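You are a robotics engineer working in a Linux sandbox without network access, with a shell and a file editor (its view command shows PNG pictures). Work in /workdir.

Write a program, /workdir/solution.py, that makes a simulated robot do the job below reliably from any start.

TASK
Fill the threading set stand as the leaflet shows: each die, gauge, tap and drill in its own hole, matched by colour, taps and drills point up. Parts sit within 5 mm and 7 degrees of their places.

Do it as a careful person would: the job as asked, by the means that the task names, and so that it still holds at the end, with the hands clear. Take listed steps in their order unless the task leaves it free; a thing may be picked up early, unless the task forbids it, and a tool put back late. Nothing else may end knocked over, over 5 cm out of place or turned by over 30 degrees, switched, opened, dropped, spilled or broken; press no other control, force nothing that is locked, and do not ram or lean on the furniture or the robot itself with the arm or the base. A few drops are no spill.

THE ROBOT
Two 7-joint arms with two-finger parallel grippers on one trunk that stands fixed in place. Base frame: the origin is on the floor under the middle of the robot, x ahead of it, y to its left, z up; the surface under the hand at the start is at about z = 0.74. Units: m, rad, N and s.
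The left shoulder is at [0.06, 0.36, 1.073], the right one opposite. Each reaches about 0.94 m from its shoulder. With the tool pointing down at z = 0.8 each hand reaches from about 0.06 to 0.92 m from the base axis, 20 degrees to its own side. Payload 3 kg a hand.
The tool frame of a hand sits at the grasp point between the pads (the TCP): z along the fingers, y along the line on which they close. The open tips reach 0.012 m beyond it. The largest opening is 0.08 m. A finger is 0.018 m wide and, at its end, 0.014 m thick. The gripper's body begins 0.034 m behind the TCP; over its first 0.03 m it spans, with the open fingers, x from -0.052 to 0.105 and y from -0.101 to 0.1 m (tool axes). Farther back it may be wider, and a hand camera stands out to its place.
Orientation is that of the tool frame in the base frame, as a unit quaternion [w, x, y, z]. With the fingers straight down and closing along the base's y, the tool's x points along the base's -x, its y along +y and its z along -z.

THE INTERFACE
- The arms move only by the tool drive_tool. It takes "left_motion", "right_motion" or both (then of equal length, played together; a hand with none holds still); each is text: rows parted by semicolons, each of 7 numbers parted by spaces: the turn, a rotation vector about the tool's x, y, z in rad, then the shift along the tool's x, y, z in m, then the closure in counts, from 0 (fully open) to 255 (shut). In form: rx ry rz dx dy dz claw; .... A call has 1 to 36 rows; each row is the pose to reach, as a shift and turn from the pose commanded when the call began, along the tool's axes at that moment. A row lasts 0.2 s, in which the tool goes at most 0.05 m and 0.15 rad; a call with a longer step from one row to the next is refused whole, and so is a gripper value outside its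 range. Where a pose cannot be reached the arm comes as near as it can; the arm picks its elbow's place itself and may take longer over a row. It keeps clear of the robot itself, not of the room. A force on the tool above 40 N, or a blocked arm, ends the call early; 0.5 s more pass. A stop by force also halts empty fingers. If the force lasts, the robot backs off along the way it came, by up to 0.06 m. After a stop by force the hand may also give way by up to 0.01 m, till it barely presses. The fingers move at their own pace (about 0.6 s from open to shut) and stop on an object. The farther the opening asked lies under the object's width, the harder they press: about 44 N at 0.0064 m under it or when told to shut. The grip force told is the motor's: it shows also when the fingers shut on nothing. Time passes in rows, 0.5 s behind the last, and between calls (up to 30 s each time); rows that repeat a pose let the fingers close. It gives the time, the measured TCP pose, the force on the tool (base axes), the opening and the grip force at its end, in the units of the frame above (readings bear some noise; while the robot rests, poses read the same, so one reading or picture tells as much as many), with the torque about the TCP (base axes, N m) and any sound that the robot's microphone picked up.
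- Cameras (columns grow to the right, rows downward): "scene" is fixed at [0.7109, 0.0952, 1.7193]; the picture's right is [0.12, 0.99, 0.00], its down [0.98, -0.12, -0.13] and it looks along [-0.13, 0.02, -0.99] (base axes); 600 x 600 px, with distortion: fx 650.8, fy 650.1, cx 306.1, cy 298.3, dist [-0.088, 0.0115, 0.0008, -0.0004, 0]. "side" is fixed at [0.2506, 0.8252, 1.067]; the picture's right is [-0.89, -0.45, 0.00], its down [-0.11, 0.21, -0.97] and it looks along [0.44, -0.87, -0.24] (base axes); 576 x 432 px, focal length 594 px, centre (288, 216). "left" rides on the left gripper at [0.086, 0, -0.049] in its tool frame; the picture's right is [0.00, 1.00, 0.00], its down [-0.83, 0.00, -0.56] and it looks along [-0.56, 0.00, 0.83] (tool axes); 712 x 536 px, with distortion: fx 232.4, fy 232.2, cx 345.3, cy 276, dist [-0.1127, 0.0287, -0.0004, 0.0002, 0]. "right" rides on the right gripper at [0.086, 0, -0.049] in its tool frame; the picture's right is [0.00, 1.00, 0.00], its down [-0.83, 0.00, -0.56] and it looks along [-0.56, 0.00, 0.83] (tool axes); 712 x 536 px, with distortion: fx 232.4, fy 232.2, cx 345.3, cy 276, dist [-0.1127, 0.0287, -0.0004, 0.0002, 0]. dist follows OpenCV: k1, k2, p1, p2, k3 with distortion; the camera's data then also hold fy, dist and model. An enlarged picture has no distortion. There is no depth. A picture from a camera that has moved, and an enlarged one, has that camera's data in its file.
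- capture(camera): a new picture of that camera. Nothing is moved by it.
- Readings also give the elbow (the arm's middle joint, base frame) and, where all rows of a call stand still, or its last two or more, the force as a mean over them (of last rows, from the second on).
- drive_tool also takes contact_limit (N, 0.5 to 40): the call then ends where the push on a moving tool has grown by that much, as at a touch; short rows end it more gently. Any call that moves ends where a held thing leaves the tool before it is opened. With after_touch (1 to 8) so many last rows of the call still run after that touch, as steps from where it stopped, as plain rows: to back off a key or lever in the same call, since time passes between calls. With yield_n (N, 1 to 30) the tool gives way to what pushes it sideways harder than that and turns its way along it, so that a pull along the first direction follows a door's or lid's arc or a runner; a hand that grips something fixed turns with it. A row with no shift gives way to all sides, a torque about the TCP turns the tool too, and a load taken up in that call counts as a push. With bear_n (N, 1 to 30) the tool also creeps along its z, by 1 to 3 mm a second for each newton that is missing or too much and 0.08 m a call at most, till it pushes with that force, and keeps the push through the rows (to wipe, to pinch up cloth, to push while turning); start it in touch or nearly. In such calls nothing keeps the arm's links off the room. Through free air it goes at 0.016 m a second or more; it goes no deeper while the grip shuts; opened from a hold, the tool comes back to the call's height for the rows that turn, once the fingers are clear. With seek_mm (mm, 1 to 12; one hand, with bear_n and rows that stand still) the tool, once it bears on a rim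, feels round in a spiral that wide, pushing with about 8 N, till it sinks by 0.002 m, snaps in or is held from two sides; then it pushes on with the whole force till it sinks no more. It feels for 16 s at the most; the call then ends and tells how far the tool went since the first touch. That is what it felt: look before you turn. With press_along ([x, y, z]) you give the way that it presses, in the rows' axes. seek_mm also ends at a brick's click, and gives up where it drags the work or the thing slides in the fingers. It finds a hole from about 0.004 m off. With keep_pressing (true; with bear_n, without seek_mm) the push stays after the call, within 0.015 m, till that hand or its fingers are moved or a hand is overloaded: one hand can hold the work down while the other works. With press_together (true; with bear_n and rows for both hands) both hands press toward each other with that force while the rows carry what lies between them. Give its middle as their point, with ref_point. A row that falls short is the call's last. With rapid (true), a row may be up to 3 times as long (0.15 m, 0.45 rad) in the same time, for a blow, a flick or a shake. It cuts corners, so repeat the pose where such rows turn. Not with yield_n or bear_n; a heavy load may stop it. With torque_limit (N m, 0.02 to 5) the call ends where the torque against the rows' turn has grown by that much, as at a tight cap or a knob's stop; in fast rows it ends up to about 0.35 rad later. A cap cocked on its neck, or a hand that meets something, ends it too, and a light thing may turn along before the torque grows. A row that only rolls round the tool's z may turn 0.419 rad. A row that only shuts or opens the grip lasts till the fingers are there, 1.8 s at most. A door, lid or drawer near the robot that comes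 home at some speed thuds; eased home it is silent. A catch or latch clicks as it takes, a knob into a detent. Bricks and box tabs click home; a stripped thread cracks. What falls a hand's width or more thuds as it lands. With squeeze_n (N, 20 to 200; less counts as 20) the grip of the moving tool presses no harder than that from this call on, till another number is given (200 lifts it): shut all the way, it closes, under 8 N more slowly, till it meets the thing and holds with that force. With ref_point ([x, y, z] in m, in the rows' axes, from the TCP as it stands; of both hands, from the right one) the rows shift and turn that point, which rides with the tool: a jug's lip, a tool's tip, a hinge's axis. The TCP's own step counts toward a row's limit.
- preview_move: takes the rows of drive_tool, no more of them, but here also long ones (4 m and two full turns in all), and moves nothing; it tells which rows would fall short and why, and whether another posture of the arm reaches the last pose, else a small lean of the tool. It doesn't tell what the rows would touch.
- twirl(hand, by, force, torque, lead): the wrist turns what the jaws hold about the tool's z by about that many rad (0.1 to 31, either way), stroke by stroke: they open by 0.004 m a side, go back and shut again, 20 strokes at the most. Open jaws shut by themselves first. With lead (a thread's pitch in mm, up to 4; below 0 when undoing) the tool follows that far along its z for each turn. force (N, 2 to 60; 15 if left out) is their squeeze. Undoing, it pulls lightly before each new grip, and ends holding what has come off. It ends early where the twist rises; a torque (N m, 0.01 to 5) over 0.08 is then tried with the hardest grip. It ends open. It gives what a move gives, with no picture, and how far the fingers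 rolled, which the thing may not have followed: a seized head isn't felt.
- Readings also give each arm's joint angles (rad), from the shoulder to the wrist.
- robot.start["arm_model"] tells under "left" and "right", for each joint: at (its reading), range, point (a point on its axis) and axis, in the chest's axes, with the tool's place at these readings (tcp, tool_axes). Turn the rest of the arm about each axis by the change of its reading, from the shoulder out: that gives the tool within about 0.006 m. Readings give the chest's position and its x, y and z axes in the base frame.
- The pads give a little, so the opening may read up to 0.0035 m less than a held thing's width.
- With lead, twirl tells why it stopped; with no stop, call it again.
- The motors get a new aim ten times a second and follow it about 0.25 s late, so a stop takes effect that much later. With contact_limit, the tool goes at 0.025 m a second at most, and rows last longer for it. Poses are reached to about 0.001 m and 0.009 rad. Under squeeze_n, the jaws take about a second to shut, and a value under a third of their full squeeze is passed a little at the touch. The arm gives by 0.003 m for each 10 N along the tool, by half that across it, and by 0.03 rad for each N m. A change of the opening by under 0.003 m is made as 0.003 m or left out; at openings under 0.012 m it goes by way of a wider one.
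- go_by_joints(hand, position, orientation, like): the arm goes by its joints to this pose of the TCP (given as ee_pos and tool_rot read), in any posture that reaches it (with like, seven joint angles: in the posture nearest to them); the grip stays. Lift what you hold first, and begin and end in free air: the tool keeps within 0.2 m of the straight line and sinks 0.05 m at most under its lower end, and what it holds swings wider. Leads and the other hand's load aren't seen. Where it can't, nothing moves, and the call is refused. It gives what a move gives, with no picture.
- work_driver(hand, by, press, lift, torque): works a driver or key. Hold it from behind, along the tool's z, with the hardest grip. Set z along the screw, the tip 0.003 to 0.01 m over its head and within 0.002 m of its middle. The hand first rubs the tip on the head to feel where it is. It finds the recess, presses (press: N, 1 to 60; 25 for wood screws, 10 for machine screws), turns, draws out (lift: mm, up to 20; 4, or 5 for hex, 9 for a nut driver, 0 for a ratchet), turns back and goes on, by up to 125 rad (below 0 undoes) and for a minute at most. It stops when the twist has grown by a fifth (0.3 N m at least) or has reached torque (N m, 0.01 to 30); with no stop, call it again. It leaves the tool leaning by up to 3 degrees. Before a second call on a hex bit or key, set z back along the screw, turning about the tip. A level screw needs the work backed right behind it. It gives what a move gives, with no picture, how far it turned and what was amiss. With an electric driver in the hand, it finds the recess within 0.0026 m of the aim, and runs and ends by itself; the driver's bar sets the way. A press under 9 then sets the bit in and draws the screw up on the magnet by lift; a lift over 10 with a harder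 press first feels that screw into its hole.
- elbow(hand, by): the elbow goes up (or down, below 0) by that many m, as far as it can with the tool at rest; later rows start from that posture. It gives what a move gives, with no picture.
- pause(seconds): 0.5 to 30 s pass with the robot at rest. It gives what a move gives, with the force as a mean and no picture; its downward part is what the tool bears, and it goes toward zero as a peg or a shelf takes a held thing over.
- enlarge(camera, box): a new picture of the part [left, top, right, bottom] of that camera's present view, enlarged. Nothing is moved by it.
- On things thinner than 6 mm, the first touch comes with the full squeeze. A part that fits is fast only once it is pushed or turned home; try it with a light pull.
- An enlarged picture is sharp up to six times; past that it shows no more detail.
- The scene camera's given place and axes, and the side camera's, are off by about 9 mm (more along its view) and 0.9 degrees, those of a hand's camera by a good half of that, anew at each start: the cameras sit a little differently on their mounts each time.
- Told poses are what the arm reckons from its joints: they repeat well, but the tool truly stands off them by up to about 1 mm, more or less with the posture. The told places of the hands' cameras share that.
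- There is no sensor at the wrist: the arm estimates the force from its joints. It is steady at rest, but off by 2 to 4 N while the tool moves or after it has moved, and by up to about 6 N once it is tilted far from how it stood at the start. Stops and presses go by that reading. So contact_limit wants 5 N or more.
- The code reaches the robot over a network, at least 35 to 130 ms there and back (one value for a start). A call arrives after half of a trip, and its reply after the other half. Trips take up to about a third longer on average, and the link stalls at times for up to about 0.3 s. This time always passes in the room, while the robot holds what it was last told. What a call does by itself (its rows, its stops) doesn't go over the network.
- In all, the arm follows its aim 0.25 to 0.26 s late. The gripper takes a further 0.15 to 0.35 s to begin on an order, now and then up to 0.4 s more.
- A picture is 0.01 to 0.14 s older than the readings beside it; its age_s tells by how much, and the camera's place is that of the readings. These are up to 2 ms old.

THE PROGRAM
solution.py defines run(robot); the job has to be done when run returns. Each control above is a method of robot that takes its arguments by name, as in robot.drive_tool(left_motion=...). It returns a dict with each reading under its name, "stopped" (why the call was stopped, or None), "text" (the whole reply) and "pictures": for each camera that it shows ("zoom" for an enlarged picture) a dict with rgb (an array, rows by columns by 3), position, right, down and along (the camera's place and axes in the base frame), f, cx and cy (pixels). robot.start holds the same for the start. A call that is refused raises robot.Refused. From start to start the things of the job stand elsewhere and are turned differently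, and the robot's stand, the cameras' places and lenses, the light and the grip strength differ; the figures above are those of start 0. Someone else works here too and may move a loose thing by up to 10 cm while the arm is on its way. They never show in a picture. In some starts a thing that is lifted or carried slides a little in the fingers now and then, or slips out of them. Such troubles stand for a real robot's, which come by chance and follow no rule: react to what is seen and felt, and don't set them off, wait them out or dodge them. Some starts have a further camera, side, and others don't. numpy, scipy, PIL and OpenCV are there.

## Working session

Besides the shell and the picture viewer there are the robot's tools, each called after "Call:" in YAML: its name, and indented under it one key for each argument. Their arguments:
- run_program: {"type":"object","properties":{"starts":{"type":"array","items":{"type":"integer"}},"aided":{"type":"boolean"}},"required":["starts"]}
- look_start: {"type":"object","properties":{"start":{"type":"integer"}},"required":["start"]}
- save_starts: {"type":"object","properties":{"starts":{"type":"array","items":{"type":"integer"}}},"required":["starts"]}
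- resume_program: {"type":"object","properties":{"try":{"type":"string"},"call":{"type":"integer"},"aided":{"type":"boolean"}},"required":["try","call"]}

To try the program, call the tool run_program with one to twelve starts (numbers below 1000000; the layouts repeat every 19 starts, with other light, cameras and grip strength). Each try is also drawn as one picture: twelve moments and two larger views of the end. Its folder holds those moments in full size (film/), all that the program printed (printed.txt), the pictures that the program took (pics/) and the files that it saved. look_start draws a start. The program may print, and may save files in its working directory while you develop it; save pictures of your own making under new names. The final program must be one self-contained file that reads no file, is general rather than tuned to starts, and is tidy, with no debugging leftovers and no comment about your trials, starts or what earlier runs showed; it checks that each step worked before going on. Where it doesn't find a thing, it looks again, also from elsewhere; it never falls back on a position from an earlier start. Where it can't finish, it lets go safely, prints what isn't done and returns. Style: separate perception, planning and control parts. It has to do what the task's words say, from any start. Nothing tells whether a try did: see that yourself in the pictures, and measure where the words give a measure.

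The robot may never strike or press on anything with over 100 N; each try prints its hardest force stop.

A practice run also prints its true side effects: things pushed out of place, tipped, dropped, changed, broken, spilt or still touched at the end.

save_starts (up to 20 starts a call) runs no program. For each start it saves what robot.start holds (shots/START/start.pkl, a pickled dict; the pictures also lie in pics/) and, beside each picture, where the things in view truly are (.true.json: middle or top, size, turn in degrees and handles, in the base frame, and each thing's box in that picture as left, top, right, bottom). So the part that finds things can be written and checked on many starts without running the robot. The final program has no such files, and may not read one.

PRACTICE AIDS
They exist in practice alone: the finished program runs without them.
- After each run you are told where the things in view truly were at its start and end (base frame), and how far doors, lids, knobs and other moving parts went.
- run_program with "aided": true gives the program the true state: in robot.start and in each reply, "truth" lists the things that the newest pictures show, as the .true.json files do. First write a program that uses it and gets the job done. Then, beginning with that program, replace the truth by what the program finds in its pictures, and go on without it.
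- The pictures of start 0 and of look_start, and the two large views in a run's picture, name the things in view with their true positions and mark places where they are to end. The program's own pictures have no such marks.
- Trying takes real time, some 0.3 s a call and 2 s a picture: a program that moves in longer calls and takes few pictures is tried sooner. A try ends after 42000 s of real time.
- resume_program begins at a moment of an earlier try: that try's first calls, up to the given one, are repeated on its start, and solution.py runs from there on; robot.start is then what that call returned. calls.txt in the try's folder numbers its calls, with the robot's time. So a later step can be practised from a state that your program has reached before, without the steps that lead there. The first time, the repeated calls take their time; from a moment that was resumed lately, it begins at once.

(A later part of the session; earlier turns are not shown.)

```bash
cd /workdir && sed -n 1,290p src/6_task.py
```

```text
# ======================================================================================================
# Task: looking round
# ======================================================================================================

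PARKED = {hand: tool_pose([0.35, 0.55 * side, 1.08]) for hand, side in SIDE.items()}
PARKED_JOINTS = [-0.58, -0.65, 0.0, 2.65, 0.0, 1.13, -0.58]  # with the elbow straight up


class Trouble(Exception):
    """A step did not work, so what is where has to be looked at again."""


class NoWay(Trouble):
    """No grasp was found for a part as things stand."""


def around(points, margin):
    """The corners of a box round the points."""
    points = np.reshape(points, (-1, 3))
    return (points[:, None] + grid(*[[-margin, margin]] * 3)).reshape(-1, 3)


def stand_corners(stand):
    return stand(grid([-1, 1], [-1, 1], [0]) * np.r_[STAND_HALF, 0])


class Lookout:
    """Finds out what is where, with the scene camera and with both hands' cameras."""

    def __init__(self, robot, arms):
        self.arms, self.scene = arms, Camera(robot, "scene")
        self.bench, self.refuted = None, []

    def park(self, arm):
        """Bring an empty hand to its side, and its elbow, which strays as the arm works, back up."""
        parked = PARKED[arm.hand]
        if np.linalg.norm(arm.aim.p - parked.p) > 10 * MM:
            arm.rise_clear()
            if not arm.go(parked) or abs(arm.joints[2]) > 0.15:
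                arm.swing_to(parked, PARKED_JOINTS)

    def take_turn(self, hand):
        """The arm that is to work, in a good posture, with the other one out of its way."""
        for arm in self.arms.values():
            if arm.hand != hand or abs(arm.joints[2]) > 0.8:
                self.park(arm)
        return self.arms[hand]

    def visit(self, hand, poses):
        """Bring an empty hand to each of the poses, high over the table, and yield its whole view there."""
        arm = self.take_turn(hand)
        arm.rise_clear()
        arm.claw = claw_for(0.08)
        for pose in poses:
            arm.go(pose)
            yield arm.camera.whole()

    def stand_in(self, camera, whole, near=None):
        """The stand's pose and the enlarged view that shows it, or None."""
        if near is None:
            rough, _ = search_stand(whole, (0.65, 0), (0.3, 0.4), np.radians(np.arange(0, 360, 2)))
        else:
            rough, _ = search_stand(whole, near.p[:2], (0.05, 0.05), near.yaw + np.radians(np.arange(-5, 5.1, 1)))
        view = camera.close(whole, around(stand_corners(rough), 10 * MM))
        stand, rings = fit_stand([view], rough, known=False)
        if rings < 9: log("stand_in", camera.name, rings)  # DEV
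        return (stand, view) if rings >= 7 else None

    def rough_stand(self):
        """The stand from above or, failing that, from the hands."""
        for arm in self.arms.values():
            self.park(arm)
        found = self.stand_in(self.scene, self.scene.whole())
        if found:
            return level(found[0])
        for hand in HANDS:
            for whole in self.visit(hand, viewpoints(hand, Pose(p=[0.65, 0, RING_Z]))):
                found = self.stand_in(self.arms[hand].camera, whole)
                if found:
                    self.park(self.arms[hand])
                    return level(found[0])
        raise Trouble("the stand was not found")

    def follow_stand(self):
        """Look for the stand with the cameras where they are; true if it has been moved."""
        for camera in [arm.camera for arm in self.arms.values()] + [self.scene]:
            found = self.stand_in(camera, camera.whole())
            if found:
                step = self.bench.stand.step_to(level(found[0]))
                log("follow", camera.name, step * 1000)  # DEV
                moved = np.linalg.norm(step[:2]) + abs(step[5]) * STAND_HALF[0] > 3 * MM
                if moved:
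                    self.bench.move_stand(level(found[0]))
                return moved
        return False

    def survey(self):
        """Calibrate the cameras on the stand, then map the table and find every part."""
        stand = self.rough_stand()
        overview = self.scene.whole()
        from_above = self.stand_in(self.scene, overview, stand)
        points = grid(np.arange(-0.28, 0.4, 0.02), np.arange(-0.38, 0.39, 0.02), [0]) + stand.p
        points = points[find_leaflet(overview, stand).inverse()(points)[:, 0] < 20 * MM]
        shots = [(self.scene, view) for view in self.scene.tiles(overview, points, zoom=3.0)]
        sightings = {}
        for hand, arm in self.arms.items():
            sightings[hand], views = self.tour(hand, stand, points)
            shots += [(arm.camera, view) for view in views]
        stand = self.calibrate_hands(sightings, stand)
        if from_above:
            seen, view = from_above
            self.scene.cast = colour_cast(view, seen)
            self.scene.calibration = Calibration(Pose().step_to(view.told.inverse() @ stand @ seen.inverse() @ view.pose))
        overview = self.scene.anew(overview)
        bench = Bench(stand, find_leaflet(overview, stand))
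        bench.clutter = map_clutter(overview, stand)
        self.find_parts(bench, [camera.anew(view) for camera, view in shots])
        self.bench = bench

    def tour(self, hand, stand, points):
        """Look at the stand and the points from several sides; gives sightings of the stand, and all views."""
        camera, sightings, views = self.arms[hand].camera, [], []
        for whole in self.visit(hand, viewpoints(hand, stand)):
            found = self.stand_in(camera, whole, stand)
            if found:
                pose, view = found
                sightings.append((view, view.pose.inverse() @ pose))
                camera.cast = colour_cast(view, pose)
            views += camera.tiles(whole, points[np.linalg.norm(points - whole.pose.p, axis=1) < 0.48])
        return sightings, views

    def calibrate_hands(self, sightings, guess):
        """Correct both hands and their cameras so that their sightings agree; gives the stand's pose."""
        if min(len(seen) for seen in sightings.values()) < 2:
            raise Trouble("a hand's camera did not find the stand")
        stand, better, miss = calibrate(sightings, {hand: self.arms[hand].camera.calibration for hand in HANDS}, guess)
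        for hand in HANDS: log("mount", hand, len(sightings[hand]), better[hand].mount * 1000, better[hand].joints * 1000, round(miss * 1000, 2), stand.p * 1000, round(stand.yaw, 4))  # DEV
        if miss > 3 * MM:
            raise Trouble("the stand did not stay in one place")
        for hand, arm in self.arms.items():
            arm.camera.calibration = better[hand]
        return stand

    def find_parts(self, bench, views):
        """Search the views; look more closely where a part is doubtful, and all over while one is missing."""
        known = self.bench.parts if self.bench else {}
        expected = {part: [known[part]] if part in known else [] for part in PARTS}
        low, high = bench.stand.p[:2] - [0.45, 0.55], bench.stand.p[:2] + [0.4, 0.55]
        sure = {}
        for rows in ([], [-0.2, 0.12], [-0.33, -0.05, 0.2], None):
            bench.parts = Search(views, low, high, bench.stand, bench.leaflet, sure, self.refuted).find(expected)
            log("found", " ".join("%.2f%s" % (bench.parts[p].score, "*" * bench.seated(p)) if p in bench.parts else "-" for p in PARTS))  # DEV
            sure = {part: seen for part, seen in bench.parts.items() if seen.sure}
            doubtful = {part: seen for part, seen in bench.parts.items() if not seen.sure}
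            missing = len(bench.parts) < len(PARTS) or any(seen.score < SURE and seen.floor != STAND_Z
                                                           for seen in doubtful.values())
            if rows is None or not (missing or doubtful and not rows):
                break
            places = [seen.pose(UP * part.paint_height) for part, seen in doubtful.items()]
            places += list(bench.stand.p + grid(rows, [-0.28, 0, 0.28], [0]))
            expected.update({part: expected[part] + [seen] for part, seen in doubtful.items()})
            views = views + self.close_views(places)
        for p, seen in bench.parts.items():  # DEV
            if p not in known or np.linalg.norm(known[p].pose.p - seen.pose.p) > 5 * MM:  # DEV
                if known or not seen.upright: log("  at", p.name, seen.pose.p * 1000, seen.pose.axis, seen.floor)  # DEV
        bench.slots = {part: Sighting(seen.pose, RACK_Z) for part, seen in bench.parts.items() if seen.floor == RACK_Z}
        bench.slots.update(self.bench.slots if self.bench else {})
        bench.racks = map_racks([slot.pose.p for slot in bench.slots.values()])

    def close_views(self, places):
        views = []
        for hand in HANDS:
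            camera, done = self.arms[hand].camera, []
            for place in places:
                if (place[1] > 0) == (hand == "left") and all(np.hypot(*(place - other)[:2]) > 0.06 for other in done):
                    done.append(place)
                    box = grid([-0.09, 0.09], [-0.09, 0.09], [0]) + [place[0], place[1], RACK_Z]
                    views += [camera.close(whole, box) for whole in self.visit(hand, viewpoints_over(hand, place))]
        return views


# ======================================================================================================
# Task: moving the parts
# ======================================================================================================

TRIES_PER_PART = 8
SURVEYS_AT_THE_END = 3
GAPS = np.array([7, 3.5, 1.2]) * MM  # over a hole's mouth, after each look
ASIDES = np.array([(0, 0), (0, 0), (0.7, 0), (-0.7, 0), (0, 0.6), (0, -0.6), (1.5, 0), (-1.5, 0), (0, 0), (2.3, 0),
                   (-2.3, 0)]) * MM  # of each try at a hole, mostly towards and away from the camera


def close_up(arm, whole, part, pose, margin):
    return arm.camera.close(whole, around(part.spine(pose)[0][[0, -1]], part.head_radius + margin))


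def hover_over(part, seen, tool):
    """The tool pose raised until the fingers are well over the part."""
    points, radii = part.spine(seen.pose)
    top = points[:, 2].max() + (0 if seen.upright else radii.max())
    gap = 26 * MM if seen.upright and part.kind != "die" else 40 * MM  # a long part's paint has to stay in view
    return tool.shifted(UP * (max(top - tool.p[2], 0) + gap))


class Load:
    """A part in a hand. How it sits there is kept up to date from the hand's camera."""

    def __init__(self, arm, part, seen):
        self.arm, self.part = arm, part
        self.in_doubt = self.inspected = False
        self.misses = 0  # tries at a hole since its place in the fingers was last known
        whole, prior = arm.camera.whole(), between_pads(seen.pose, arm.measured)
        along, lean = (0.2 * MM, 0.004) if seen.pose.lean < 0.05 else (1.5 * MM, 0.02)
        view = close_up(arm, whole, part, prior, 8 * MM)
        gripped = refine([view], part, Sighting(prior, seen.floor), [1 * MM, 1 * MM, along, lean, lean], 4 * MM, 0.3 * MM)
        pose, self.score = gripped.pose if gripped.score >= ENOUGH else prior, gripped.score
        self.in_camera, self.in_tool = whole.pose.inverse() @ pose, arm.measured.inverse() @ pose
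        dump("work", part, gripped.pose, seen.floor, [whole, view])  # DEV
        self.change = Pose().step_to(prior.inverse() @ gripped.pose) * 1000  # DEV

    @property
    def held(self):
        widths = 2 * np.array([self.part.foot_radius, self.part.head_radius])
        return max(0.6 * widths.min() - 2 * MM, 2 * MM) < self.arm.opening < 1.16 * widths.max() + MM

    def check(self, arrived=True):
        if not self.held:
            raise Trouble("it is no longer in the fingers")
        if not arrived:
            raise Trouble("the arm was stopped on its way")

    def look(self):
        """Find the part in new pictures; gives its pose and the views. It is taken to sit as before unless
        they show otherwise, since one camera can hardly tell a shift along its line of sight."""
        arm, part = self.arm, self.part
        whole = arm.camera.whole()
        prior, paint = whole.pose @ self.in_camera, UP * part.paint_height
        views = [close_up(arm, whole, part, prior, 8 * MM)]
        if part.kind != "die":
            foot = around([prior.p - UP * 6 * MM, prior(UP * 12 * MM)], part.ring_radius + 2 * MM)
            views.append(arm.camera.close(whole, foot))
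        pose, score = fit_held(views, part, prior, arm.measured, 0.3 * MM)
        slid, better = fit_held(views, part, prior, arm.measured, 3 * MM)
        self.note = "(%.2f %.2f %.1f)" % (score, better, np.linalg.norm(pose(paint) - prior(paint)) * 1000)  # DEV
        shifted = better > score + 0.05 or np.linalg.norm(pose(paint) - prior(paint)) > 1.1 * MM
        self.in_doubt = part.kind != "die" and (shifted or score < self.score - 0.2)
        if max(score, better) < 0.3:
            pose = prior
        elif shifted:
            pose, score = slid, better
            self.in_camera = whole.pose.inverse() @ pose
        self.note += " SLID" * int(shifted) + " DOUBT" * int(self.in_doubt)  # DEV
        dump("work", part, pose, 0.0, [whole] + views)  # DEV
        self.change = Pose().step_to(prior.inverse() @ pose) * 1000  # DEV
        self.in_tool, self.score = arm.measured.inverse() @ pose, score
        return pose, [whole] + views

    def look_across(self, viewer):
        """Find the part with the other hand's camera as well, which shows what the hand's own cannot."""
        whole = self.arm.camera.whole()
        prior = whole.pose @ self.in_camera
        own = close_up(self.arm, whole, self.part, prior, 12 * MM)
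        side = close_up(viewer, viewer.camera.whole(), self.part, prior, 30 * MM)
        pose, score = search_held(side, own, self.part, prior, self.arm.measured)
        dump("side", self.part, pose, 0.0, [side, own])  # DEV
        log("ACROSS", round(score, 2), Pose().step_to(prior.inverse() @ pose) * 1000)  # DEV
        if score >= ENOUGH:
            pose, self.score = fit_held([own], self.part, pose, self.arm.measured, 0.3 * MM)
            self.in_camera, self.in_tool = whole.pose.inverse() @ pose, self.arm.measured.inverse() @ pose
        self.in_doubt, self.inspected, self.misses = False, True, 0

    def felt_higher(self, by):
        """A touch has shown the foot to be so much higher than it looked: it lies elsewhere on the line of sight."""
        eye = self.arm.measured(CAMERA_IN_TOOL)
        drop = eye[2] - (self.arm.measured @ self.in_tool).p[2]
        self.in_camera = self.in_camera.shifted(-self.in_camera.p * by / drop)

    def outline(self):
        """Points on the part in the tool frame."""
        points, radii = self.part.spine(self.in_tool)
        sideways = np.r_[self.in_tool.R.T[:2], -self.in_tool.R.T[:2]]
        return (points[:, None] + radii[:, None, None] * sideways).reshape(-1, 3)


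class Job:
    """Moves the parts one by one in the leaflet's order, checking each step."""

    def __init__(self, robot):
```

```bash
cd /workdir && sed -n 290,570p src/6_task.py
```

```text
    def __init__(self, robot):
        self.arms = {hand: Arm(robot, hand) for hand in HANDS}
        self.lookout = Lookout(robot, self.arms)
        self.tries = dict.fromkeys(PARTS, 0)
        self.failed_grasps = {part: [] for part in PARTS}
        self.rings = 0  # DEV

    @property
    def bench(self):
        return self.lookout.bench

    def survey(self):
        for attempts_left in (2, 1, 0):
            try:
                return self.lookout.survey()
            except Trouble:
                if not attempts_left:
                    raise

    def fill_stand(self):
        self.survey()
        for _ in range(SURVEYS_AT_THE_END):
            self.move_all()
            self.survey()
            if all(self.bench.seated(part) for part in PARTS):
                return

    def move_all(self):
        order, stuck = [], set()
        while waiting := [part for part in PARTS if part in self.bench.parts and not self.bench.seated(part)
                          and part not in stuck and self.tries[part] < TRIES_PER_PART]:
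            waiting = [part for part in waiting if part.kind == waiting[0].kind]
            order = [part for part in order if part in waiting]
            order = order if len(order) == len(waiting) else best_order(self.bench, waiting)
            try:
                self.move(order[0])
                stuck.clear()
            except NoWay:
                log("NO WAY", order[0].name)  # DEV
                stuck.add(order[0])
            except Trouble as trouble:
                print(f"{order[0].name}: {trouble}")
                log("TROUBLE", order[0].name, trouble)  # DEV
                self.survey()

    def move(self, part):
        """Bring a part into its hole, or one leg nearer to it."""
        arm, leg = self.approach(part)
        origin = self.bench.parts[part]
        load = self.pick(arm, part, leg)
        del self.bench.parts[part]
        try:
            goal = self.bring(load, leg.goal, leg.put)
        except Trouble:
            if load.held:
                self.failed_grasps[part].append(leg)
                self.set_back(load, origin, leg.pick)
            raise
        self.let_go(load, goal)

    def choose(self, part):
        """The best leg that an arm can follow from where it is, and the way to hover over its grasp."""
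        def cost(leg):
            return leg.cost + sum(3 for old in self.failed_grasps[part]
                                  if old.hand == leg.hand and np.linalg.norm(old.pick.R - leg.pick.R) < 0.4)

        obstacles, seen = self.bench.obstacles(), self.bench.parts[part]
        for leg in sorted(plan(self.bench, part), key=cost)[:20]:
            arm = self.lookout.take_turn(leg.hand)
            way = route(leg.hand, arm.aim, hover_over(part, seen, leg.pick), 0.08, obstacles, lowest=TABLE_Z + 0.16)
            if arm.can_follow(*way, leg.pick, leg.pick.shifted(UP * 0.05), leg.put.shifted(UP * 0.05), leg.put):
                log("leg", part.name, leg.hand, round(leg.cost, 1), "tilt", round(np.degrees(np.arcsin(leg.pick.R[2, 0]))), "" if leg.goal.hole_of is part else "VIA %s" % (leg.goal.hole_of.name if leg.goal.hole_of else leg.goal.pose.axis))  # DEV
                return arm, leg, way
            log("cannot follow", leg.hand, round(leg.cost, 1))  # DEV
        raise NoWay

    def approach(self, part):
        """Hover over the part and look at it again, until it is where the grasp expects it."""
        for attempt in range(4):
            arm, leg, way = self.choose(part)
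            self.tries[part] += attempt == 0
            arm.claw = claw_for(opening_for(part))
            if not arm.go(*way):
                self.failed_grasps[part].append(leg)
                raise Trouble("the arm did not get over it")
            before = self.bench.parts[part]
            tilt = 0.001 if before.upright else 0.02
            view = close_up(arm, arm.camera.whole(), part, before.pose, 8 * MM)
            seen = refine([view], part, before, [2 * MM, 2 * MM, 0.1 * MM if before.upright else 2 * MM, tilt, tilt],
                          8 * MM, 0.2 * MM)
            change = before.pose.step_to(seen.pose)
            dump("look", part, seen.pose, seen.floor, [view])  # DEV
            log("hover", round(seen.score, 2), change * 1000)  # DEV
            if seen.score < ENOUGH:
                self.lookout.refuted.append((part, before.pose(UP * part.paint_height)))
                self.failed_grasps[part].append(leg)
                raise Trouble("it is not where it was seen")
            self.bench.parts[part] = seen
            if np.linalg.norm(change[:3]) < 3 * MM and np.linalg.norm(change[3:]) < 0.08:
                leg.pick = seen.pose @ before.pose.inverse() @ leg.pick
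                return arm, leg
        raise Trouble("it did not stay in one place")

    def pick(self, arm, part, leg):
        seen = self.bench.parts[part]
        hover = hover_over(part, seen, leg.pick).shifted(-UP * 5 * MM)
        arm.go(hover)
        depth = hover.p[2] - leg.pick.p[2]
        went = arm.feel(-UP * depth, limit=9)
        log("down", round((went - depth) * 1000, 1), arm.force) if went < depth - 0.1 * MM else None  # DEV
        if went > depth - 2.5 * MM:
            arm.set_opening(0)
            load = Load(arm, part, seen)
            log("grasp", arm.opening, round(load.score, 2), load.change)  # DEV
            if load.held:
                return load
            arm.set_opening(opening_for(part))
        arm.go(hover, stride=20 * MM)
        self.failed_grasps[part].append(leg)
        raise Trouble("the fingers did not get hold of it")

    def bring(self, load, goal, like):
        """Lift the part, carry it to the goal with the tool turned about like this, and lower it there."""
        arm = load.arm
        pose = arm.measured @ load.in_tool
        out = pose.axis if pose.lean < 0.15 else UP
        load.check(arm.go(arm.aim.shifted(out * (load.part.hole_depth + 8 * MM)), stride=12 * MM))
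        for _ in range(6):
            if load.in_doubt:
                self.inspect(load)
            if self.carry(load, self.by_now(goal), like) and self.lower(load, self.by_now(goal)):
                return self.by_now(goal)
        raise Trouble("it could not be brought to its place")

    def inspect(self, load):
        """Hold the part up before the other hand's camera."""
        arm = load.arm
        viewer, = (other for other in self.arms.values() if other is not arm)
        held_up, across = side_look(arm.hand, arm.aim)
        load.check(arm.go(*route(arm.hand, arm.aim, held_up, arm.opening, self.bench.obstacles(), load.outline(),
                                 arm.aim.p[2] + 30 * MM)))
        viewer.go(across)
        load.look_across(viewer)
        self.lookout.park(viewer)

    def by_now(self, goal):
        """The goal, as the stand was last seen."""
        return seat_in(self.bench.stand, goal.hole_of) if goal.hole_of else goal

    def carry(self, load, goal, like):
        """Bring the part to just over the goal; false if a look from high up shows that the way has to change."""
        arm, obstacles = load.arm, self.bench.obstacles()
        R, p, costs = put_costs(arm.hand, load.part, load.in_tool, goal, obstacles)
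        best = np.argmin(np.minimum(costs, 50) + 2 * np.linalg.norm(R - like.R, axis=(1, 2)))
        tool, foot = Pose(R[best], p[best]), load.in_tool.p
        above = tool.shifted(UP * max(goal.pose.p[2] + goal.depth + 12 * MM - tool(foot)[2], 8 * MM))
        way = route(arm.hand, arm.aim, above, arm.opening, obstacles, load.outline(), above.p[2] + 12 * MM)
        load.check(arm.go(*way[:-1]))
        _, views = load.look()
        log("high", load.note, load.change)  # DEV
        if load.in_doubt or np.linalg.norm(load.in_tool.p - foot) > 4 * MM or goal.hole_of and not self.stand_in(views):
            return False
        load.check(arm.go(above, stride=25 * MM))
        return True

    def stand_in(self, views):
        """The stand's pose as these views show it. If it has been moved, it is found again and None is given."""
        stand, rings = fit_stand(views, self.bench.stand, known=True)
        self.rings = "%d %.1f" % (rings, (stand.p[2] - RING_Z) * 1000)  # DEV
        if np.linalg.norm(stand.p - self.bench.stand.p) > 3 * MM or not rings:
            stand, rings = self.bench.stand, 0
        if rings < 3: log("RINGS", self.rings)  # DEV
        if rings < 3 and self.lookout.follow_stand():
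            return None
        if rings >= 7:
            self.bench.move_stand(level(stand))
        return stand

    def steer(self, load, goal, gap, aside):
        """Look, and bring the foot upright to a gap over the goal's mouth; false if the way has to change."""
        pose, views = load.look()
        if load.in_doubt:
            log("  doubt", load.note, load.change)  # DEV
            return False
        mouth = goal.pose.p + UP * goal.depth
        if goal.hole_of:
            stand = self.stand_in(views)
            if not stand:
                return False
            mouth = stand(goal.hole_of.hole) + UP * (STAND_Z - RING_Z)
        lean = np.cross(pose.axis, goal.pose.axis)
        log("  off", (mouth - pose.p) * 1000, "lean", lean[:2] * 1000, load.note, self.rings, load.change[[0, 2, 4]])  # DEV
        lean *= np.linalg.norm(lean) > (0.012 if gap > 2 * MM else 0.025)
        miss = mouth + about_up(load.arm.aim.yaw) @ np.r_[aside, gap] - pose.p
        miss[:2] -= 0.4 * np.clip(miss[:2], -0.6 * MM, 0.6 * MM)  # part of a small miss is the last move's scatter
        load.check(load.arm.go(load.arm.aim.swung(lean, pose.p).shifted(miss)))
        return True

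    def lower(self, load, goal):
        """Steer the foot down to the goal by sight and feel it home; false if the way has to change."""
        arm, part = load.arm, load.part
        if goal.depth < 2 * MM:
            pose, _ = load.look()
            load.check(arm.go(arm.aim.swung(np.cross(pose.axis, goal.pose.axis), pose.p)))
            arm.feel(-UP * 35 * MM, limit=6)
            return True
        gaps = GAPS
        while load.misses < len(ASIDES):
            if not all(self.steer(load, goal, gap, ASIDES[load.misses]) for gap in gaps):
                return False
            sunk = arm.feel(-UP * (GAPS[-1] + goal.depth + 8 * MM)) - GAPS[-1]
            log("sunk", part.name, round(sunk * 1000, 1), arm.force)  # DEV
            load.check()
            if part.kind == "die":
                enough = 1 * MM if load.misses < 2 else -2 * MM  # the fingertips may meet the stand first
            else:
                enough = 9 * MM if load.inspected and load.misses else goal.depth - 4 * MM
            if sunk > enough:
                return True
            load.check(arm.go(arm.aim.shifted(UP * (max(sunk, 0) + 6 * MM)), stride=12 * MM))
            load.misses, gaps = load.misses + 1, GAPS[1:]
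            if part.kind != "die" and 1.6 * MM < abs(sunk) < 4 * MM:
                load.felt_higher(0.7 * sunk)
            if part.kind != "die" and not load.inspected and (sunk >= 4 * MM or load.misses > 2):
                load.in_doubt = True
                return False
        raise Trouble("it did not go into the hole")

    def set_back(self, load, origin, like):
        """Return a part to where it was taken or, failing that, lay it down on the bare table."""
        load.misses = 0
        try:
            self.bring(load, origin, like)
            self.bench.parts[load.part] = origin
        except Trouble:
            if load.held:
                self.lay_down(load)
        load.arm.set_opening(opening_for(load.part) - 3 * MM)

    def lay_down(self, load):
        """Lower the part onto a clear spot, a slender one as nearly lying as the wrist allows."""
        arm, obstacles = load.arm, self.bench.obstacles()
        upright_at = np.arctan2(load.in_tool.axis[0], -load.in_tool.axis[2])
        tilt = upright_at if load.part.kind == "die" else np.radians(-50 if upright_at > 0 else 50)
        tool = tool_pose(clear_spot(self.bench, obstacles, arm.hand), 0.0, tilt)
        lowest = tool(np.r_[hand_points(arm.opening)[0], load.outline()])[:, 2].min()
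        above = tool.shifted(UP * (TABLE_Z + 30 * MM - lowest))
        arm.go(*route(arm.hand, arm.aim, above, arm.opening, obstacles, load.outline()))
        arm.feel(-UP * 0.1, limit=6)

    def let_go(self, load, goal):
        """Open the fingers, rise, and see that the part has stayed where it was put."""
        arm, part = load.arm, load.part
        arm.set_opening(opening_for(part) - 3 * MM)
        arm.go(hover_over(part, goal, arm.aim), stride=20 * MM)
        view = close_up(arm, arm.camera.whole(), part, goal.pose, 10 * MM)
        if goal.hole_of:
            seen = fit_in_hole([view], part, goal)
        else:
            seen = refine([view], part, goal, [2 * MM, 2 * MM, 0.1 * MM if goal.upright else 2 * MM, 0.02, 0.02], 8 * MM, 0.2 * MM)
        dump("placed", part, seen.pose, seen.floor, [view])  # DEV
        log("placed", round(seen.score, 2), goal.pose.step_to(seen.pose)[:5] * 1000)  # DEV
        self.bench.parts[part] = seen
        if seen.score < (SURE if part.kind == "gauge" else ENOUGH) or seen.hole_of is not goal.hole_of:
            raise Trouble("it is not seen where it was put")


def run(robot):
    job = Job(robot)
    try:
        job.fill_stand()
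    except Trouble as trouble:
        print(f"Given up: {trouble}")
    for arm in job.arms.values():
        job.lookout.park(arm)
    left = [part.name for part in PARTS if not (job.bench and job.bench.seated(part))]
    print("Not in their holes: " + ", ".join(left) if left else "All parts are in their holes.")
```

```bash
cd /workdir && cat dev/build.sh dev/ed.py dev/patch.py dev/sl.sh; ls dev; ls runs; cat dev/devtools.py 2>/dev/null | head -80
```

```text
#!/bin/bash
cd /workdir; (cat src/[0-9]*.py; echo; echo "from devtools import log, dump") > dev/sol.py
cat > solution.py <<END
import sys; sys.path.insert(0, '/workdir/dev')
import sol, hook, devtools, patch
def run(robot):
    devtools.REC[0] = hook.Rec(robot)
    patch.apply(sol, "$1".split(","))
    sol.run(devtools.REC[0])
END
M,V,P,L,C,T=[f'/workdir/src/{n}.py' for n in ('1_model','2_views','3_parts','4_plan','5_control','6_task')]
def sub(path, old, new):
    s=open(path).read(); assert s.count(old)==1,(path,old,s.count(old)); open(path,'w').write(s.replace(old,new))
def between(path, a, b, new):
    s=open(path).read(); assert s.count(a)==1,(path,a,s.count(a)); i=s.index(a); j=s.index(b,i+1) if b else len(s); open(path,'w').write(s[:i]+new+s[j:])
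"""Development-only changes of behaviour."""
import pickle, numpy as np, devtools
def pack(b):
    return dict(stand=(b.stand.R,b.stand.p),leaflet=(b.leaflet.R,b.leaflet.p),clutter=b.clutter,racks=b.racks,slots={p.name:(s.pose.R,s.pose.p) for p,s in b.slots.items()},
      parts={p.name:(s.pose.R,s.pose.p,s.floor,s.score,s.hole_of and s.hole_of.name) for p,s in b.parts.items()})
def apply(sol, names):
    survey=sol.Lookout.survey
    def saved(self):
        survey(self); pickle.dump(pack(self.bench),open('bench_%d.pkl'%devtools.REC[0].n,'wb'))
    sol.Lookout.survey=saved
    if 'inspect' in names:
        init=sol.Load.__init__
        def forced(self,arm,part,seen):
            init(self,arm,part,seen); self.in_doubt=part.kind!='die'
        sol.Load.__init__=forced
#!/bin/bash
# short log: sl.sh RUN
grep -vE "^\[[0-9]+ [0-9]+s\] (  off|mount|hover 0\.[7-9]|grasp 0\.0[0-9]* 0\.[6-9]|placed 0\.[7-9])" /workdir/runs/$1/dev.txt | grep -vE "high \([0-9. ]*\) \[" | cut -c1-${2:-130}
__pycache__
build.sh
cal0.pkl
cal11.pkl
cal18.pkl
cal27.pkl
cal29.pkl
cal3.pkl
cal36.pkl
cal4.pkl
devtools.py
dv.py
e1.py
e2.py
e3.py
e4.py
e5.py
e6.py
ed.py
held_013_start1.pkl
hook.py
kin.pkl
m1.py
m2.py
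m3.py
mont.py
o1.txt
o2.txt
patch.py
rb.py
replay.py
showlog.py
sl.sh
sol.py
sol_old.py
t0.py
t1.py
t10.py
t11.py
t12.py
t13.py
t14.py
t15.py
t16.py
t17.py
t18.py
t19.py
t2.py
t20.py
t21.py
t22.py
t23.py
t24.py
t25.py
t26.py
t27.py
t28.py
t29.py
t3.py
t30.py
t31.py
t32.py
t33.py
t34.py
t35.py
t36.py
t37.py
t38.py
t39.py
t4.py
t40.py
t41.py
t42.py
t5.py
t6.py
t7.py
t8.py
t9.py
truth.py
xb.py
002_start3
004_start0
005_start0
006_start0
007_start0
008_start0
008_start11
008_start18
008_start27
008_start29
008_start3
008_start36
008_start4
009_start1
010_start5
011_start5
012_start5
013_start1
014_start1
015_start1
016_start1
017_start5
018_start11
018_start18
018_start3
019_start22
019_start30
020_start22
"""log() and dump() for development runs."""
import time, pickle, numpy as np, os
np.set_printoptions(precision=2, suppress=True, linewidth=200)
T0=time.time(); REC=[None]; F={}
def log(*a):
    if REC[0] is None: return print(*a)
    if 'log' not in F: F['log']=open('dev.txt','w')
    print('[%d %ds]'%(REC[0].n, time.time()-T0),*a,file=F['log'],flush=True)
def dump(tag,part,pose,floor,views,stand=None):
    if REC[0] is None: return
    if 'dump' not in F: F['dump']=open('dump.pkl','wb')
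    ids=[REC[0].ids.get(id(v.picture)) for v in views]
    pickle.dump(dict(n=REC[0].n,tag=tag,part=part.name,pose=(pose.R,pose.p),floor=floor,ids=ids,cams=[(v.pose.R,v.pose.p,v.cast) for v in views],stand=stand and (stand.R,stand.p)),F['dump']); F['dump'].flush()
```

```bash
cd /workdir && cat dev/replay.py dev/rb.py dev/t42.py dev/dv.py; cat solution.py
```

```text
"""Rebuild the views of a recorded survey."""
import hook,re
from sol import *
np.set_printoptions(precision=2, suppress=True, linewidth=200)
def twists_at(L,n,hand):
    if hand not in HANDS: return np.zeros((7,6))
    r=next(L[k][2] for k in range(n,-1,-1) if hand+'_joint angles' in L[k][2])
    return joint_twists(L[0][2]['arm_model'][hand],Pose(np.transpose(r['chest axes']),r['chest position']),r[hand+'_joint angles'])
def view(L,n,cal=None,cast=(0,0,0)):
    return View(hook.picture(L,n),twists_at(L,n,L[n][1]['camera']),cal or Calibration(),cast)
def survey_ends(run):
    return sorted({int(m[1]) for m in (re.match(r'\[(\d+) .*mount right',l) for l in open(f'/workdir/runs/{run}/dev.txt')) if m})
def survey(L,end):
    caps=[n for n in range(end,max(end-110,0),-1) if L[n][0]=='capture'][:9][::-1]
    sc=caps[0]; assert L[sc][1]['camera']=='scene',caps
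    whole=view(L,sc); rough,_=search_stand(whole,(.65,0),(.3,.4),np.radians(np.arange(0,360,2)))
    sv=view(L,sc+1); ss,_=fit_stand([sv],rough,False); St=level(ss)
    S={h:[] for h in HANDS}; cast={'scene':colour_cast(sv,ss)}
    for n in caps[1:]:
        h=L[n][1]['camera']; w=view(L,n); v=view(L,n+1)
        rough,_=search_stand(w,St.p[:2],(.05,.05),St.yaw+np.radians(np.arange(-5,5.1,1)))
        p,rings=fit_stand([v],rough,False)
        if rings>=7: S[h].append((v,v.pose.inverse()@p)); cast[h]=colour_cast(v,p)
    St,cal,miss=calibrate(S,{h:Calibration() for h in HANDS},St)
    cal['scene']=Calibration(Pose().step_to(sv.told.inverse()@St@ss.inverse()@sv.pose))
    V=[view(L,n,cal[L[n][1]['camera']],cast[L[n][1]['camera']]) for n in range(sc,end+1) if L[n][0]=='enlarge' and L[n-1][0]!='capture']
    return St,V,cal,miss,find_leaflet(view(L,sc,cal['scene'],cast['scene']),St)
"""bench(run,k): the bench after survey k, rebuilt from the log (cached)."""
from replay import *
import pickle,os,sys
BY={p.name:p for p in PARTS}
def pack(b):
    return dict(stand=(b.stand.R,b.stand.p),leaflet=(b.leaflet.R,b.leaflet.p),clutter=b.clutter,racks=b.racks,slots={p.name:(s.pose.R,s.pose.p) for p,s in b.slots.items()},
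      parts={p.name:(s.pose.R,s.pose.p,s.floor,s.score,s.hole_of and s.hole_of.name) for p,s in b.parts.items()})
def unpack(d):
    b=Bench(Pose(*d['stand']),Pose(*d['leaflet'])); b.clutter,b.racks,b.slots=d['clutter'],d["racks"],{BY[n]:Sighting(Pose(*x),RACK_Z) for n,x in d["slots"].items()}
    for n,(R,p,fl,sc,h) in d['parts'].items(): b.parts[BY[n]]=Sighting(Pose(R,p),fl,sc,BY.get(h))
    return b
def bench(run,k,L=None):
    f=f'/tmp/bench_{run}_{k}.pkl'
    if os.path.exists(f): return unpack(pickle.load(open(f,'rb')))
    L=L or hook.load('/workdir/runs/'+run); end=survey_ends(run)[k]
    St,V,cal,miss,leaf=survey(L,end)
    sc=[n for n in range(end,max(end-110,0),-1) if L[n][0]=='capture'][:9][-1]
    b=Bench(St,leaf); b.clutter=map_clutter(view(L,sc,cal['scene'],V[0].cast),St)
    old=bench(run,0,L) if k else None
    exp={p:[old.parts[p],seat_in(St,p)] if old and p in old.parts else [] for p in PARTS}
    b.parts=Search(V,St.p[:2]-[.45,.55],St.p[:2]+[.4,.55],St,leaf).find(exp)
    b.slots={p:Sighting(s.pose,RACK_Z) for p,s in b.parts.items() if s.floor==RACK_Z}; b.slots.update(old.slots if old else {}); b.racks=map_racks([s.pose.p for s in b.slots.values()])
    pickle.dump(pack(b),open(f,'wb')); return b
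def show(b,part=None,tool=None,name='a'):
    o=b.obstacles(part); im=cv2.applyColorMap(np.uint8(np.clip((o.tight-TABLE_Z)/.18*255,0,255)),cv2.COLORMAP_TURBO)
    if part:
        for p,r in zip(*part.spine(b.parts[part].pose)):
            i,j=cell_of(p); cv2.circle(im,(int(j),int(i)),int(r/CELL),(255,255,255),1)
    return cv2.resize(im[100:480,130:670][::-1,::-1],None,fx=1.6,fy=1.6,interpolation=cv2.INTER_NEAREST)
"""estimate - truth for dumps: t42.py RUN lo hi"""
from dv import *
import re
run=sys.argv[1]; lo,hi=int(sys.argv[2]),int(sys.argv[3]); L=hook.load('/workdir/runs/'+run)
def tr(n,part,mid):
    T=L[n][2].get('truth') or []
    c=[t for t in T if part.kind in t['name'].replace('bit','') and (part.kind=='gauge' or part.colour in t['name'])]
    if not c: return None
    return min(c,key=lambda t:np.linalg.norm(np.array(t.get('middle',t.get('centre')))-mid))
first=True
for d in dumps(run):
    if lo<=d['n']<=hi:
        part=BY[d['part']]; P=Pose(*d['pose']); mid=P(UP*part.length/2); t=tr(d['ids'][0],part,mid)
        if first and t: print(t); first=False
        if t:
            c=np.array(t.get('middle',t.get('centre'))); cam=Pose(*d['cams'][0][:2]); h=unit((mid-cam.p)*[1,1,0])
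            e=(mid-c)*1000; s=[x for x in L[d['ids'][0]][2]['truth'] if 'stand' in x['name']]
            print(d['n'],d['tag'],part.name,'err',e,'away %.1f'%(e@h),'foot',P.p*1000,'axis',P.axis[:2],t.get('size'))
"""View dumps: dv.py RUN n1 n2 ..."""
import sys,pickle,hook
from sol import *
from mont import mont
np.set_printoptions(precision=2, suppress=True, linewidth=200)
BY={p.name:p for p in PARTS}
def dumps(run):
    out=[]
    with open(f'/workdir/runs/{run}/dump.pkl','rb') as f:
        while True:
            try: out.append(pickle.load(f))
            except EOFError: return out
def vws(L,d):
    out=[]
    for n,(R,p,cast) in zip(d['ids'],d['cams']):
        v=View(hook.picture(L,n),np.zeros((7,6)),Calibration(),cast); v.pose=Pose(R,p); out.append(v)
    return out
def draw(v,part,pose,floor=0,img=None,stand=None):
    img=v.rgb[:,:,::-1].copy() if img is None else img
    f,o=in_sight(v,part,pose,floor); px,n,_=across(v,pose,o)
    for p,k in zip(px,o[3]): cv2.circle(img,tuple(np.int32(np.clip(p,-999,9999)*16)),12,(255,0,255) if k==MARK else (255,255,0),-1,cv2.LINE_AA,4)
    if stand:
        a=np.radians(np.arange(0,360,10)); c=np.c_[np.cos(a),np.sin(a),0*a]
        for q in PARTS:
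            for p in v.project(stand(q.hole+q.ring_radius*c)): cv2.circle(img,tuple(np.int32(np.clip(p,-999,9999)*16)),10,(0,0,0),-1,cv2.LINE_AA,4)
    return img
if __name__=='__main__':
    run=sys.argv[1]; L=hook.load('/workdir/runs/'+run); ims=[]; labs=[]
    for d in dumps(run):
        if d['n'] in map(int,sys.argv[2:]):
            V=vws(L,d)
            for v in V[-2:] if d['tag']=='work' else V:
                ims.append(draw(v,BY[d['part']],Pose(*d['pose']),d['floor'],stand=d['stand'] and Pose(*d['stand']))); labs.append(f"{d['n']} {d['tag']}")
    mont(ims,'/workdir/v/a.png',3 if len(ims)>4 else 2,640 if len(ims)>4 else None,labs)
import sys; sys.path.insert(0, '/workdir/dev')
import sol, hook, devtools, patch
def run(robot):
    devtools.REC[0] = hook.Rec(robot)
    patch.apply(sol, "".split(","))
    sol.run(devtools.REC[0])
```

```bash
cd /workdir && cp -r src src_c7 && cat runs/020_start22/dev.txt | tail -20; grep -n -i -A12 "seek" runs/020_start22/replies.txt | cut -c1-600 | head -60; dev/sl.sh 019_start22 | head -120
```

```text
[77 73s] found 0.92 0.85 0.92 0.92 0.98 0.82 0.96 0.85 0.75 0.72 0.79 0.75 0.82 0.66 0.71 0.81
[77 73s]   at green gauge [782.86 388.35 751.93] [-0.15  0.99 -0.  ] 0.0
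[80 89s] leg red die left 0.9 tilt 10 
[104 113s] sunk red die 4.5 [ 2.4 -1.   0.3]
[109 117s] leg green die left 1.4 tilt 20 
[132 144s] sunk green die 2.7 [-0.5 -0.7  0.2]
[137 147s] leg yellow die left 1.7 tilt 30 
[160 171s] sunk yellow die 0.9 [ 0.4 -0.7 -1.5]
[168 180s] sunk yellow die 0.5 [ 0.9 -0.9 -1.9]
[176 188s] sunk yellow die 0.7 [ 1.1 -1.7  0.7]
[181 192s] leg blue die left 1.5 tilt -20 
[185 198s] hover 0.0 [-9.5 -9.5  0.   0.   0.   0. ]
[185 198s] TROUBLE blue die it is not where it was seen
[262 255s] found 0.83* 0.90 0.88* 0.80* 0.98 0.82 0.95 0.88 0.76 0.76 0.77 0.73 0.83 0.64 0.69 0.80
[262 255s]   at blue die [645.02 337.43 766.28] [-0. -0.  1.] 0.766
[265 260s] leg blue die left 2.3 tilt -10 
[277 274s] high (0.68 0.84 2.8) SLID [ 0.15 -0.15 -3.85 -0.83  3.81 -0.  ]
[288 285s] sunk blue die 5.1 [ 0.6  0.3 -0.5]
[293 296s] leg green gauge left 8.7 tilt 38 VIA [0. 0. 1.]
[298 302s] leg green gauge left 6.6 tilt 38 
[302 306s] leg green gauge left 9.2 tilt 0 VIA [-0.71 -0.71  0.  ]
[310 318s] leg green gauge left 9.1 tilt 0 VIA [0.71 0.71 0.  ]
[318 325s] grasp 0.0219 0.48 [  -1.42   -1.82   -5.44  -18.71  -21.1  -241.67]
[325 335s] ACROSS 0.85 [   4.12    2.66    7.42   23.73  -18.37 -288.98]
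[341 351s] leg green gauge left 1.4 tilt 45 
[346 356s] leg green gauge left 1.3 tilt 45 
[350 361s] leg green gauge left 6.6 tilt 0 VIA [-0. -1.  0.]
[365 378s] ACROSS 0.86 [-1.75  0.75 -1.61  4.37 15.83  2.23]
[381 396s] leg green gauge left 1.2 tilt 45 
[396 416s] ACROSS 0.86 [ -0.91   0.88  -0.49  12.23   7.72 -19.42]
[415 438s] sunk green gauge -0.9 [ 1.5 -0.7 -1.4]
[425 448s] sunk green gauge 0.3 [ 2.  -1.1 -1.5]
[435 458s] sunk green gauge -0.4 [ 1.3 -3.1 -2. ]
[445 466s] sunk green gauge 0.2 [ 1.5 -1.1 -1.2]
[455 475s] sunk green gauge 0.2 [ 1.6 -0.8 -0.6]
[465 483s] sunk green gauge 0.5 [ 1.4 -2.8 -1.5]
[475 492s] sunk green gauge -0.5 [ 1.8 -1.9  0.5]
[485 500s] sunk green gauge 0.2 [-0.5 -1.6 -3.1]
[495 509s] sunk green gauge -0.3 [ 1.2 -1.4 -1.5]
[505 518s] sunk green gauge -0.1 [ 2.9 -2.2 -2.7]
[515 526s] sunk green gauge 0.5 [-0.9  0.2 -2.1]
[528 540s] TROUBLE green gauge it did not go into the hole
[605 596s] found 0.82* 0.87* 0.85* 0.79* 0.98 0.82 0.95 0.89 0.73 0.75 0.77 0.74 0.83 0.65 0.69 0.80
[608 601s] leg green gauge left 1.1 tilt 45 
[623 620s] ACROSS 0.86 [-1.23  0.63 -0.61  5.48  3.12 30.5 ]
[642 642s] sunk green gauge -2.3 [ 1.9 -1.8 -0.8]
[646 645s]   doubt (0.87 0.93 1.6) SLID DOUBT [-3.16  1.06  1.71 -1.34  7.93 10.3 ]
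[652 655s] ACROSS 0.86 [-4.04  1.51 -0.44  7.69 25.44 31.85]
[671 677s] sunk green gauge 0.1 [ 0.7  0.6 -1.2]
[681 686s] sunk green gauge 0.2 [ 3.  -1.5 -2.1]
[691 694s] sunk green gauge 0.2 [ 1.7  0.1 -3.2]
[701 703s] sunk green gauge 0.5 [ 1.9  0.6 -2.6]
[711 711s] sunk green gauge -0.0 [ 2.1 -1.2 -2.2]
[721 720s] sunk green gauge 0.3 [ 2.3 -1.7 -1.2]
[731 729s] sunk green gauge 0.1 [ 1.6 -1.5 -3.5]
[741 738s] sunk green gauge 0.7 [ 2.  -0.3 -0.6]
[751 746s] sunk green gauge -0.0 [ 1.9 -1.3 -0.9]
[761 755s] sunk green gauge -0.3 [ 1.8 -0.2 -1.4]
[771 764s] sunk green gauge 0.1 [ 1.6 -0.6 -1.3]
[784 778s] TROUBLE green gauge it did not go into the hole
[860 834s] found 0.84* 0.87* 0.86* 0.80* 0.99 0.82 0.95 0.89 0.75 0.74 0.76 0.75 0.81 0.65 0.70 0.79
[863 840s] leg green gauge left 1.1 tilt 45 
[867 845s] leg green gauge left 6.4 tilt 0 VIA [-0. -1.  0.]
[882 863s] ACROSS 0.85 [  -0.92    1.46    1.3    17.99   -1.98 -179.11]
[898 880s] leg green gauge left 1.2 tilt 45 
[902 884s] leg green gauge left 6.4 tilt 0 VIA [-0. -1.  0.]
[906 888s] leg green gauge left 2.9 tilt 45 
[910 893s] leg green gauge left 6.4 tilt 0 VIA [-0. -1.  0.]
[913 896s] TROUBLE green gauge it did not stay in one place
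[987 951s] found 0.83* 0.87* 0.84* 0.79* 0.99 0.82 0.95 0.89 0.75 0.73 0.79 0.74 0.82 0.65 0.69 0.79
[990 957s] leg green gauge left 1.1 tilt 45 
[994 962s] leg green gauge left 6.4 tilt 0 VIA [-0. -1.  0.]
[1009 981s] ACROSS 0.85 [-0.62  0.43 -0.52 10.75 10.   11.86]
[1025 1000s] leg green gauge left 1.2 tilt 45 
[1029 1003s] leg green gauge left 1.2 tilt 45 
[1033 1007s] leg green gauge left 6.4 tilt 0 VIA [-0. -1.  0.]
[1043 1017s] STOPPED left [   8.94   38.6   -86.67    7.26    0.94 -536.93] stopped in row 11 (left hand): the held thing left the
[1043 1017s] TROUBLE green gauge it is no longer in the fingers
[1118 1073s] found 0.83* 0.87* 0.86* 0.79* 0.99 0.82 0.96 - 0.75 0.76 0.78 0.75 0.81 0.64 0.69 0.81
[1118 1076s] found 0.83* 0.87* 0.86* 0.79* 0.99 0.82 0.96 - 0.75 0.76 0.78 0.75 0.81 0.64 0.69 0.81
[1175 1134s] found 0.83* 0.87* 0.86* 0.79* 0.99 0.82 0.96 - 0.75 0.76 0.78 0.75 0.81 0.64 0.69 0.81
[1261 1215s] found 0.83* 0.87* 0.86* 0.79* 0.99 0.82 0.96 0.64 0.75 0.76 0.78 0.75 0.81 0.64 0.69 0.81
[1261 1215s]   at green gauge [406.38  40.55 790.47] [-0.02 -0.72 -0.7 ] 0.0
[1264 1220s] leg yellow gauge left 0.7 tilt 10 
[1281 1244s] ACROSS 0.66 [-0.03  0.09 -0.18  3.97 -0.24 -9.43]
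[1301 1268s] sunk yellow gauge 3.5 [ 2.2 -1.4 -0.6]
[1305 1271s]   doubt (0.99 0.99 1.5) SLID DOUBT [  1.84  -0.07  -2.22  -2.18 -12.09   4.15]
[1312 1283s] ACROSS 0.67 [ -0.8    0.08  -0.25   1.51  22.93 -21.84]
[1332 1312s] sunk yellow gauge 19.2 [ 1.   0.5 -1.8]
[1337 1315s] leg red gauge left 1.3 tilt 0 
[1353 1336s] ACROSS 0.72 [-0.22 -0.18 -0.27 -1.84  8.81 -9.88]
[1372 1360s] sunk red gauge 19.6 [ 1.3 -1.1 -0.5]
[1377 1364s] leg blue gauge left 1.0 tilt 10 
[1393 1387s] ACROSS 0.69 [-1.09  0.09  0.33  2.25  4.75  7.44]
[1412 1411s] sunk blue gauge 19.4 [ 2.  -1.  -1.7]
[1419 1427s] leg yellow tap right 1.9 tilt -10 
[1434 1444s] ACROSS 0.67 [-5.08 -0.37  2.52  0.21 30.5   0.  ]
[1453 1465s] sunk yellow tap 23.4 [-1.2  1.   0.4]
[1461 1473s] leg blue tap left 1.4 tilt -10 
[1476 1492s] ACROSS 0.74 [-0.74 -0.25  0.35  3.43  0.71  0.05]
[1495 1513s] sunk blue tap 22.3 [ 2.  -0.4 -0.1]
[1500 1518s] leg red tap left 0.8 tilt 0 
[1515 1536s] ACROSS 0.78 [-0.85 -0.5  -0.35 -0.18 21.15 -0.54]
[1534 1557s] sunk red tap 22.5 [ 1.2  0.4 -1.6]
[1539 1562s] leg green tap left 1.0 tilt 10 
[1544 1567s] leg green tap left 0.9 tilt 10 
[1560 1587s] ACROSS 0.77 [-0.8   0.15 -0.34  0.54 18.75  0.07]
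[1579 1609s] sunk green tap 22.9 [ 0.  -1.  -2.1]
[1586 1625s] leg red drill right 1.8 tilt -20 
[1589 1628s] hover 0.57 [-2.77  3.22  0.02  0.25  0.57 -0.  ]
[1590 1629s] leg red drill right 1.8 tilt -20 
[1593 1630s] hover 0.56 [ 0.12  0.04  0.01  0.2   0.36 -0.  ]
[1605 1645s] ACROSS 0.84 [-0.23 -0.3   0.56 -3.38 -4.26  0.03]
[1624 1666s] sunk red drill 20.2 [-1.4  0.1  0.2]
[1628 1672s] placed 0.67 [ 0.02  0.08  0.01  2.62 -3.01]
[1629 1674s] leg blue drill right 0.9 tilt -10 
[1632 1676s] hover 0.53 [-2.96  3.34  0.03 -0.21 -0.17  0.  ]
[1633 1677s] leg blue drill right 0.9 tilt -10 
[1636 1679s] hover 0.52 [-0.29  0.    0.02 -0.13 -0.06  0.  ]
[1648 1692s] ACROSS 0.83 [  0.68  -0.07   0.64   0.33 -37.45   0.02]cat: runs/020_start22/dev.txt: No such file or directory
grep: runs/020_start22/replies.txt: No such file or directory
```

```bash
cd /workdir && ls runs/020_start22; cat runs/020_start22/printed.txt | cut -c1-700 | head -50; cat dev/hook.py
```

```text
calls.txt
film
film.png
pics
printed.txt
solution.py
['time_s: 430.4', 'left_ee_pos: [0.7825, 0.2193, 0.8206]', 'left_tool_rot: [0.372, 0.24, 0.891, -0.1]', 'left_wrist_force: [0.9, -2.2, -0.8]', 'left_mean force: [1.19, -0.94, 3.61]', 'left_wrist_torque: [0.3, -0.04, 0.07]', 'left_opening: 0.0224', 'left_gripper_force: 33.0', 'left_joint angles: [-0.318, 0.942, 0.522, 1.847, -0.159, -0.246, -0.497]', 'left_elbow: [0.3559, 0.4141, 1.201]', "left joints allow a turn about the tool's z of: [4.712, -4.538]", 'the left tool went since the first touch: [0.0023, -0.0017, -0.0198]', 'stopped in row 2 (left hand): it sank and bears again, or is held from two sides; the commanded pose is now the measured one']
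stopped stopped in row 2 (left hand): it sank and bears again, or is held from two sides; the commanded pose is now the measured one t 7.099999999999966
moved [  1.9  -2.1 -19.7] [-0.01 -0.01 -0.  ]
then [  1.8  -2.1 -19.7] [0.8, -2.0, -1.1]
[{'name': 'thread plug gauge', 'centre': [0.767, 0.296, 0.779], 'size': [0.014, 0.012, 0.066], 'yaw': -90.0, 'tilt': 0, 'foot_top_z': [0.746, 0.812]}, {'name': 'thread plug gauge', 'centre': [0.667, -0.13, 0.781], 'size': [0.016, 0.014, 0.07], 'yaw': -95.0, 'tilt': 0, 'foot_top_z': [0.746, 0.816]}, {'name': 'thread plug gauge', 'centre': [0.672, -0.078, 0.783], 'size': [0.018, 0.016, 0.074], 'yaw': -95.0, 'tilt': 0, 'foot_top_z': [0.746, 0.82]}, {'name': 'thread plug gauge', 'centre': [0.786, 0.217, 0.795], 'size': [0.023, 0.02, 0.078], 'yaw': -120.0, 'tilt': 1, 'foot_top_z': [0.756, 0.834]}]
"""Records every call of a run (development only)."""
import pickle, time, numpy as np, cv2
class Rec:
    def __init__(s, robot):
        s._r = robot; s.start = robot.start; s.Refused = robot.Refused; s.log = open('log.pkl', 'wb'); s.n = 0; s.truth = robot.start.get('truth')
        s.txt = open('replies.txt', 'w'); s.ids = {}
        pickle.dump(('start', {}, {k: v for k, v in robot.start.items() if k != 'pictures'}), s.log)
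    def __getattr__(s, name):
        f = getattr(s._r, name)
        def call(**kw):
            try: r = f(**kw)
            except s.Refused as e:
                s.n += 1; pickle.dump((name, kw, {'refused': str(e)}), s.log); s.txt.write(f"{s.n} {name} REFUSED {e}\n"); raise
            s.n += 1
            if r.get('truth'): s.truth = r['truth']
            lean = dict(r); lean['pictures'] = {}
            for k, p in r.get('pictures', {}).items():
                s.ids[id(p)] = s.n
                lean['pictures'][k] = {**p, 'rgb': None, 'jpg': cv2.imencode('.jpg', p['rgb'], [cv2.IMWRITE_JPEG_QUALITY, 97, cv2.IMWRITE_JPEG_SAMPLING_FACTOR, cv2.IMWRITE_JPEG_SAMPLING_FACTOR_444])[1]}
            pickle.dump((name, kw, lean), s.log); s.log.flush()
            h = 'left' if 'left_motion' in kw else 'right'
            more = f"{r['time_s']} {r[h+'_ee_pos']} {r[h+'_wrist_force']} {r[h+'_opening']} {r['stopped'] or ''}" if name == 'drive_tool' else r.get('text', '')[:200]
            sound = [l for l in r.get('text', '').split('\n') if 'sound' in l or 'heard' in l]
            s.txt.write(f"{s.n} {name} { {k: (v if len(str(v)) < 40 else str(v).count(';') + 1) for k, v in kw.items()} } {more!r} {sound or ''}\n"); s.txt.flush()
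            return r
        return call
def load(path):
    out = []
    with open(path + '/log.pkl', 'rb') as f:
        while True:
            try: out.append(pickle.load(f))
            except (EOFError, pickle.UnpicklingError): return out
def picture(L, n):
    p = dict(next(iter(L[n][2]['pictures'].values()))); p['rgb'] = cv2.imdecode(p['jpg'], 1); return p
```

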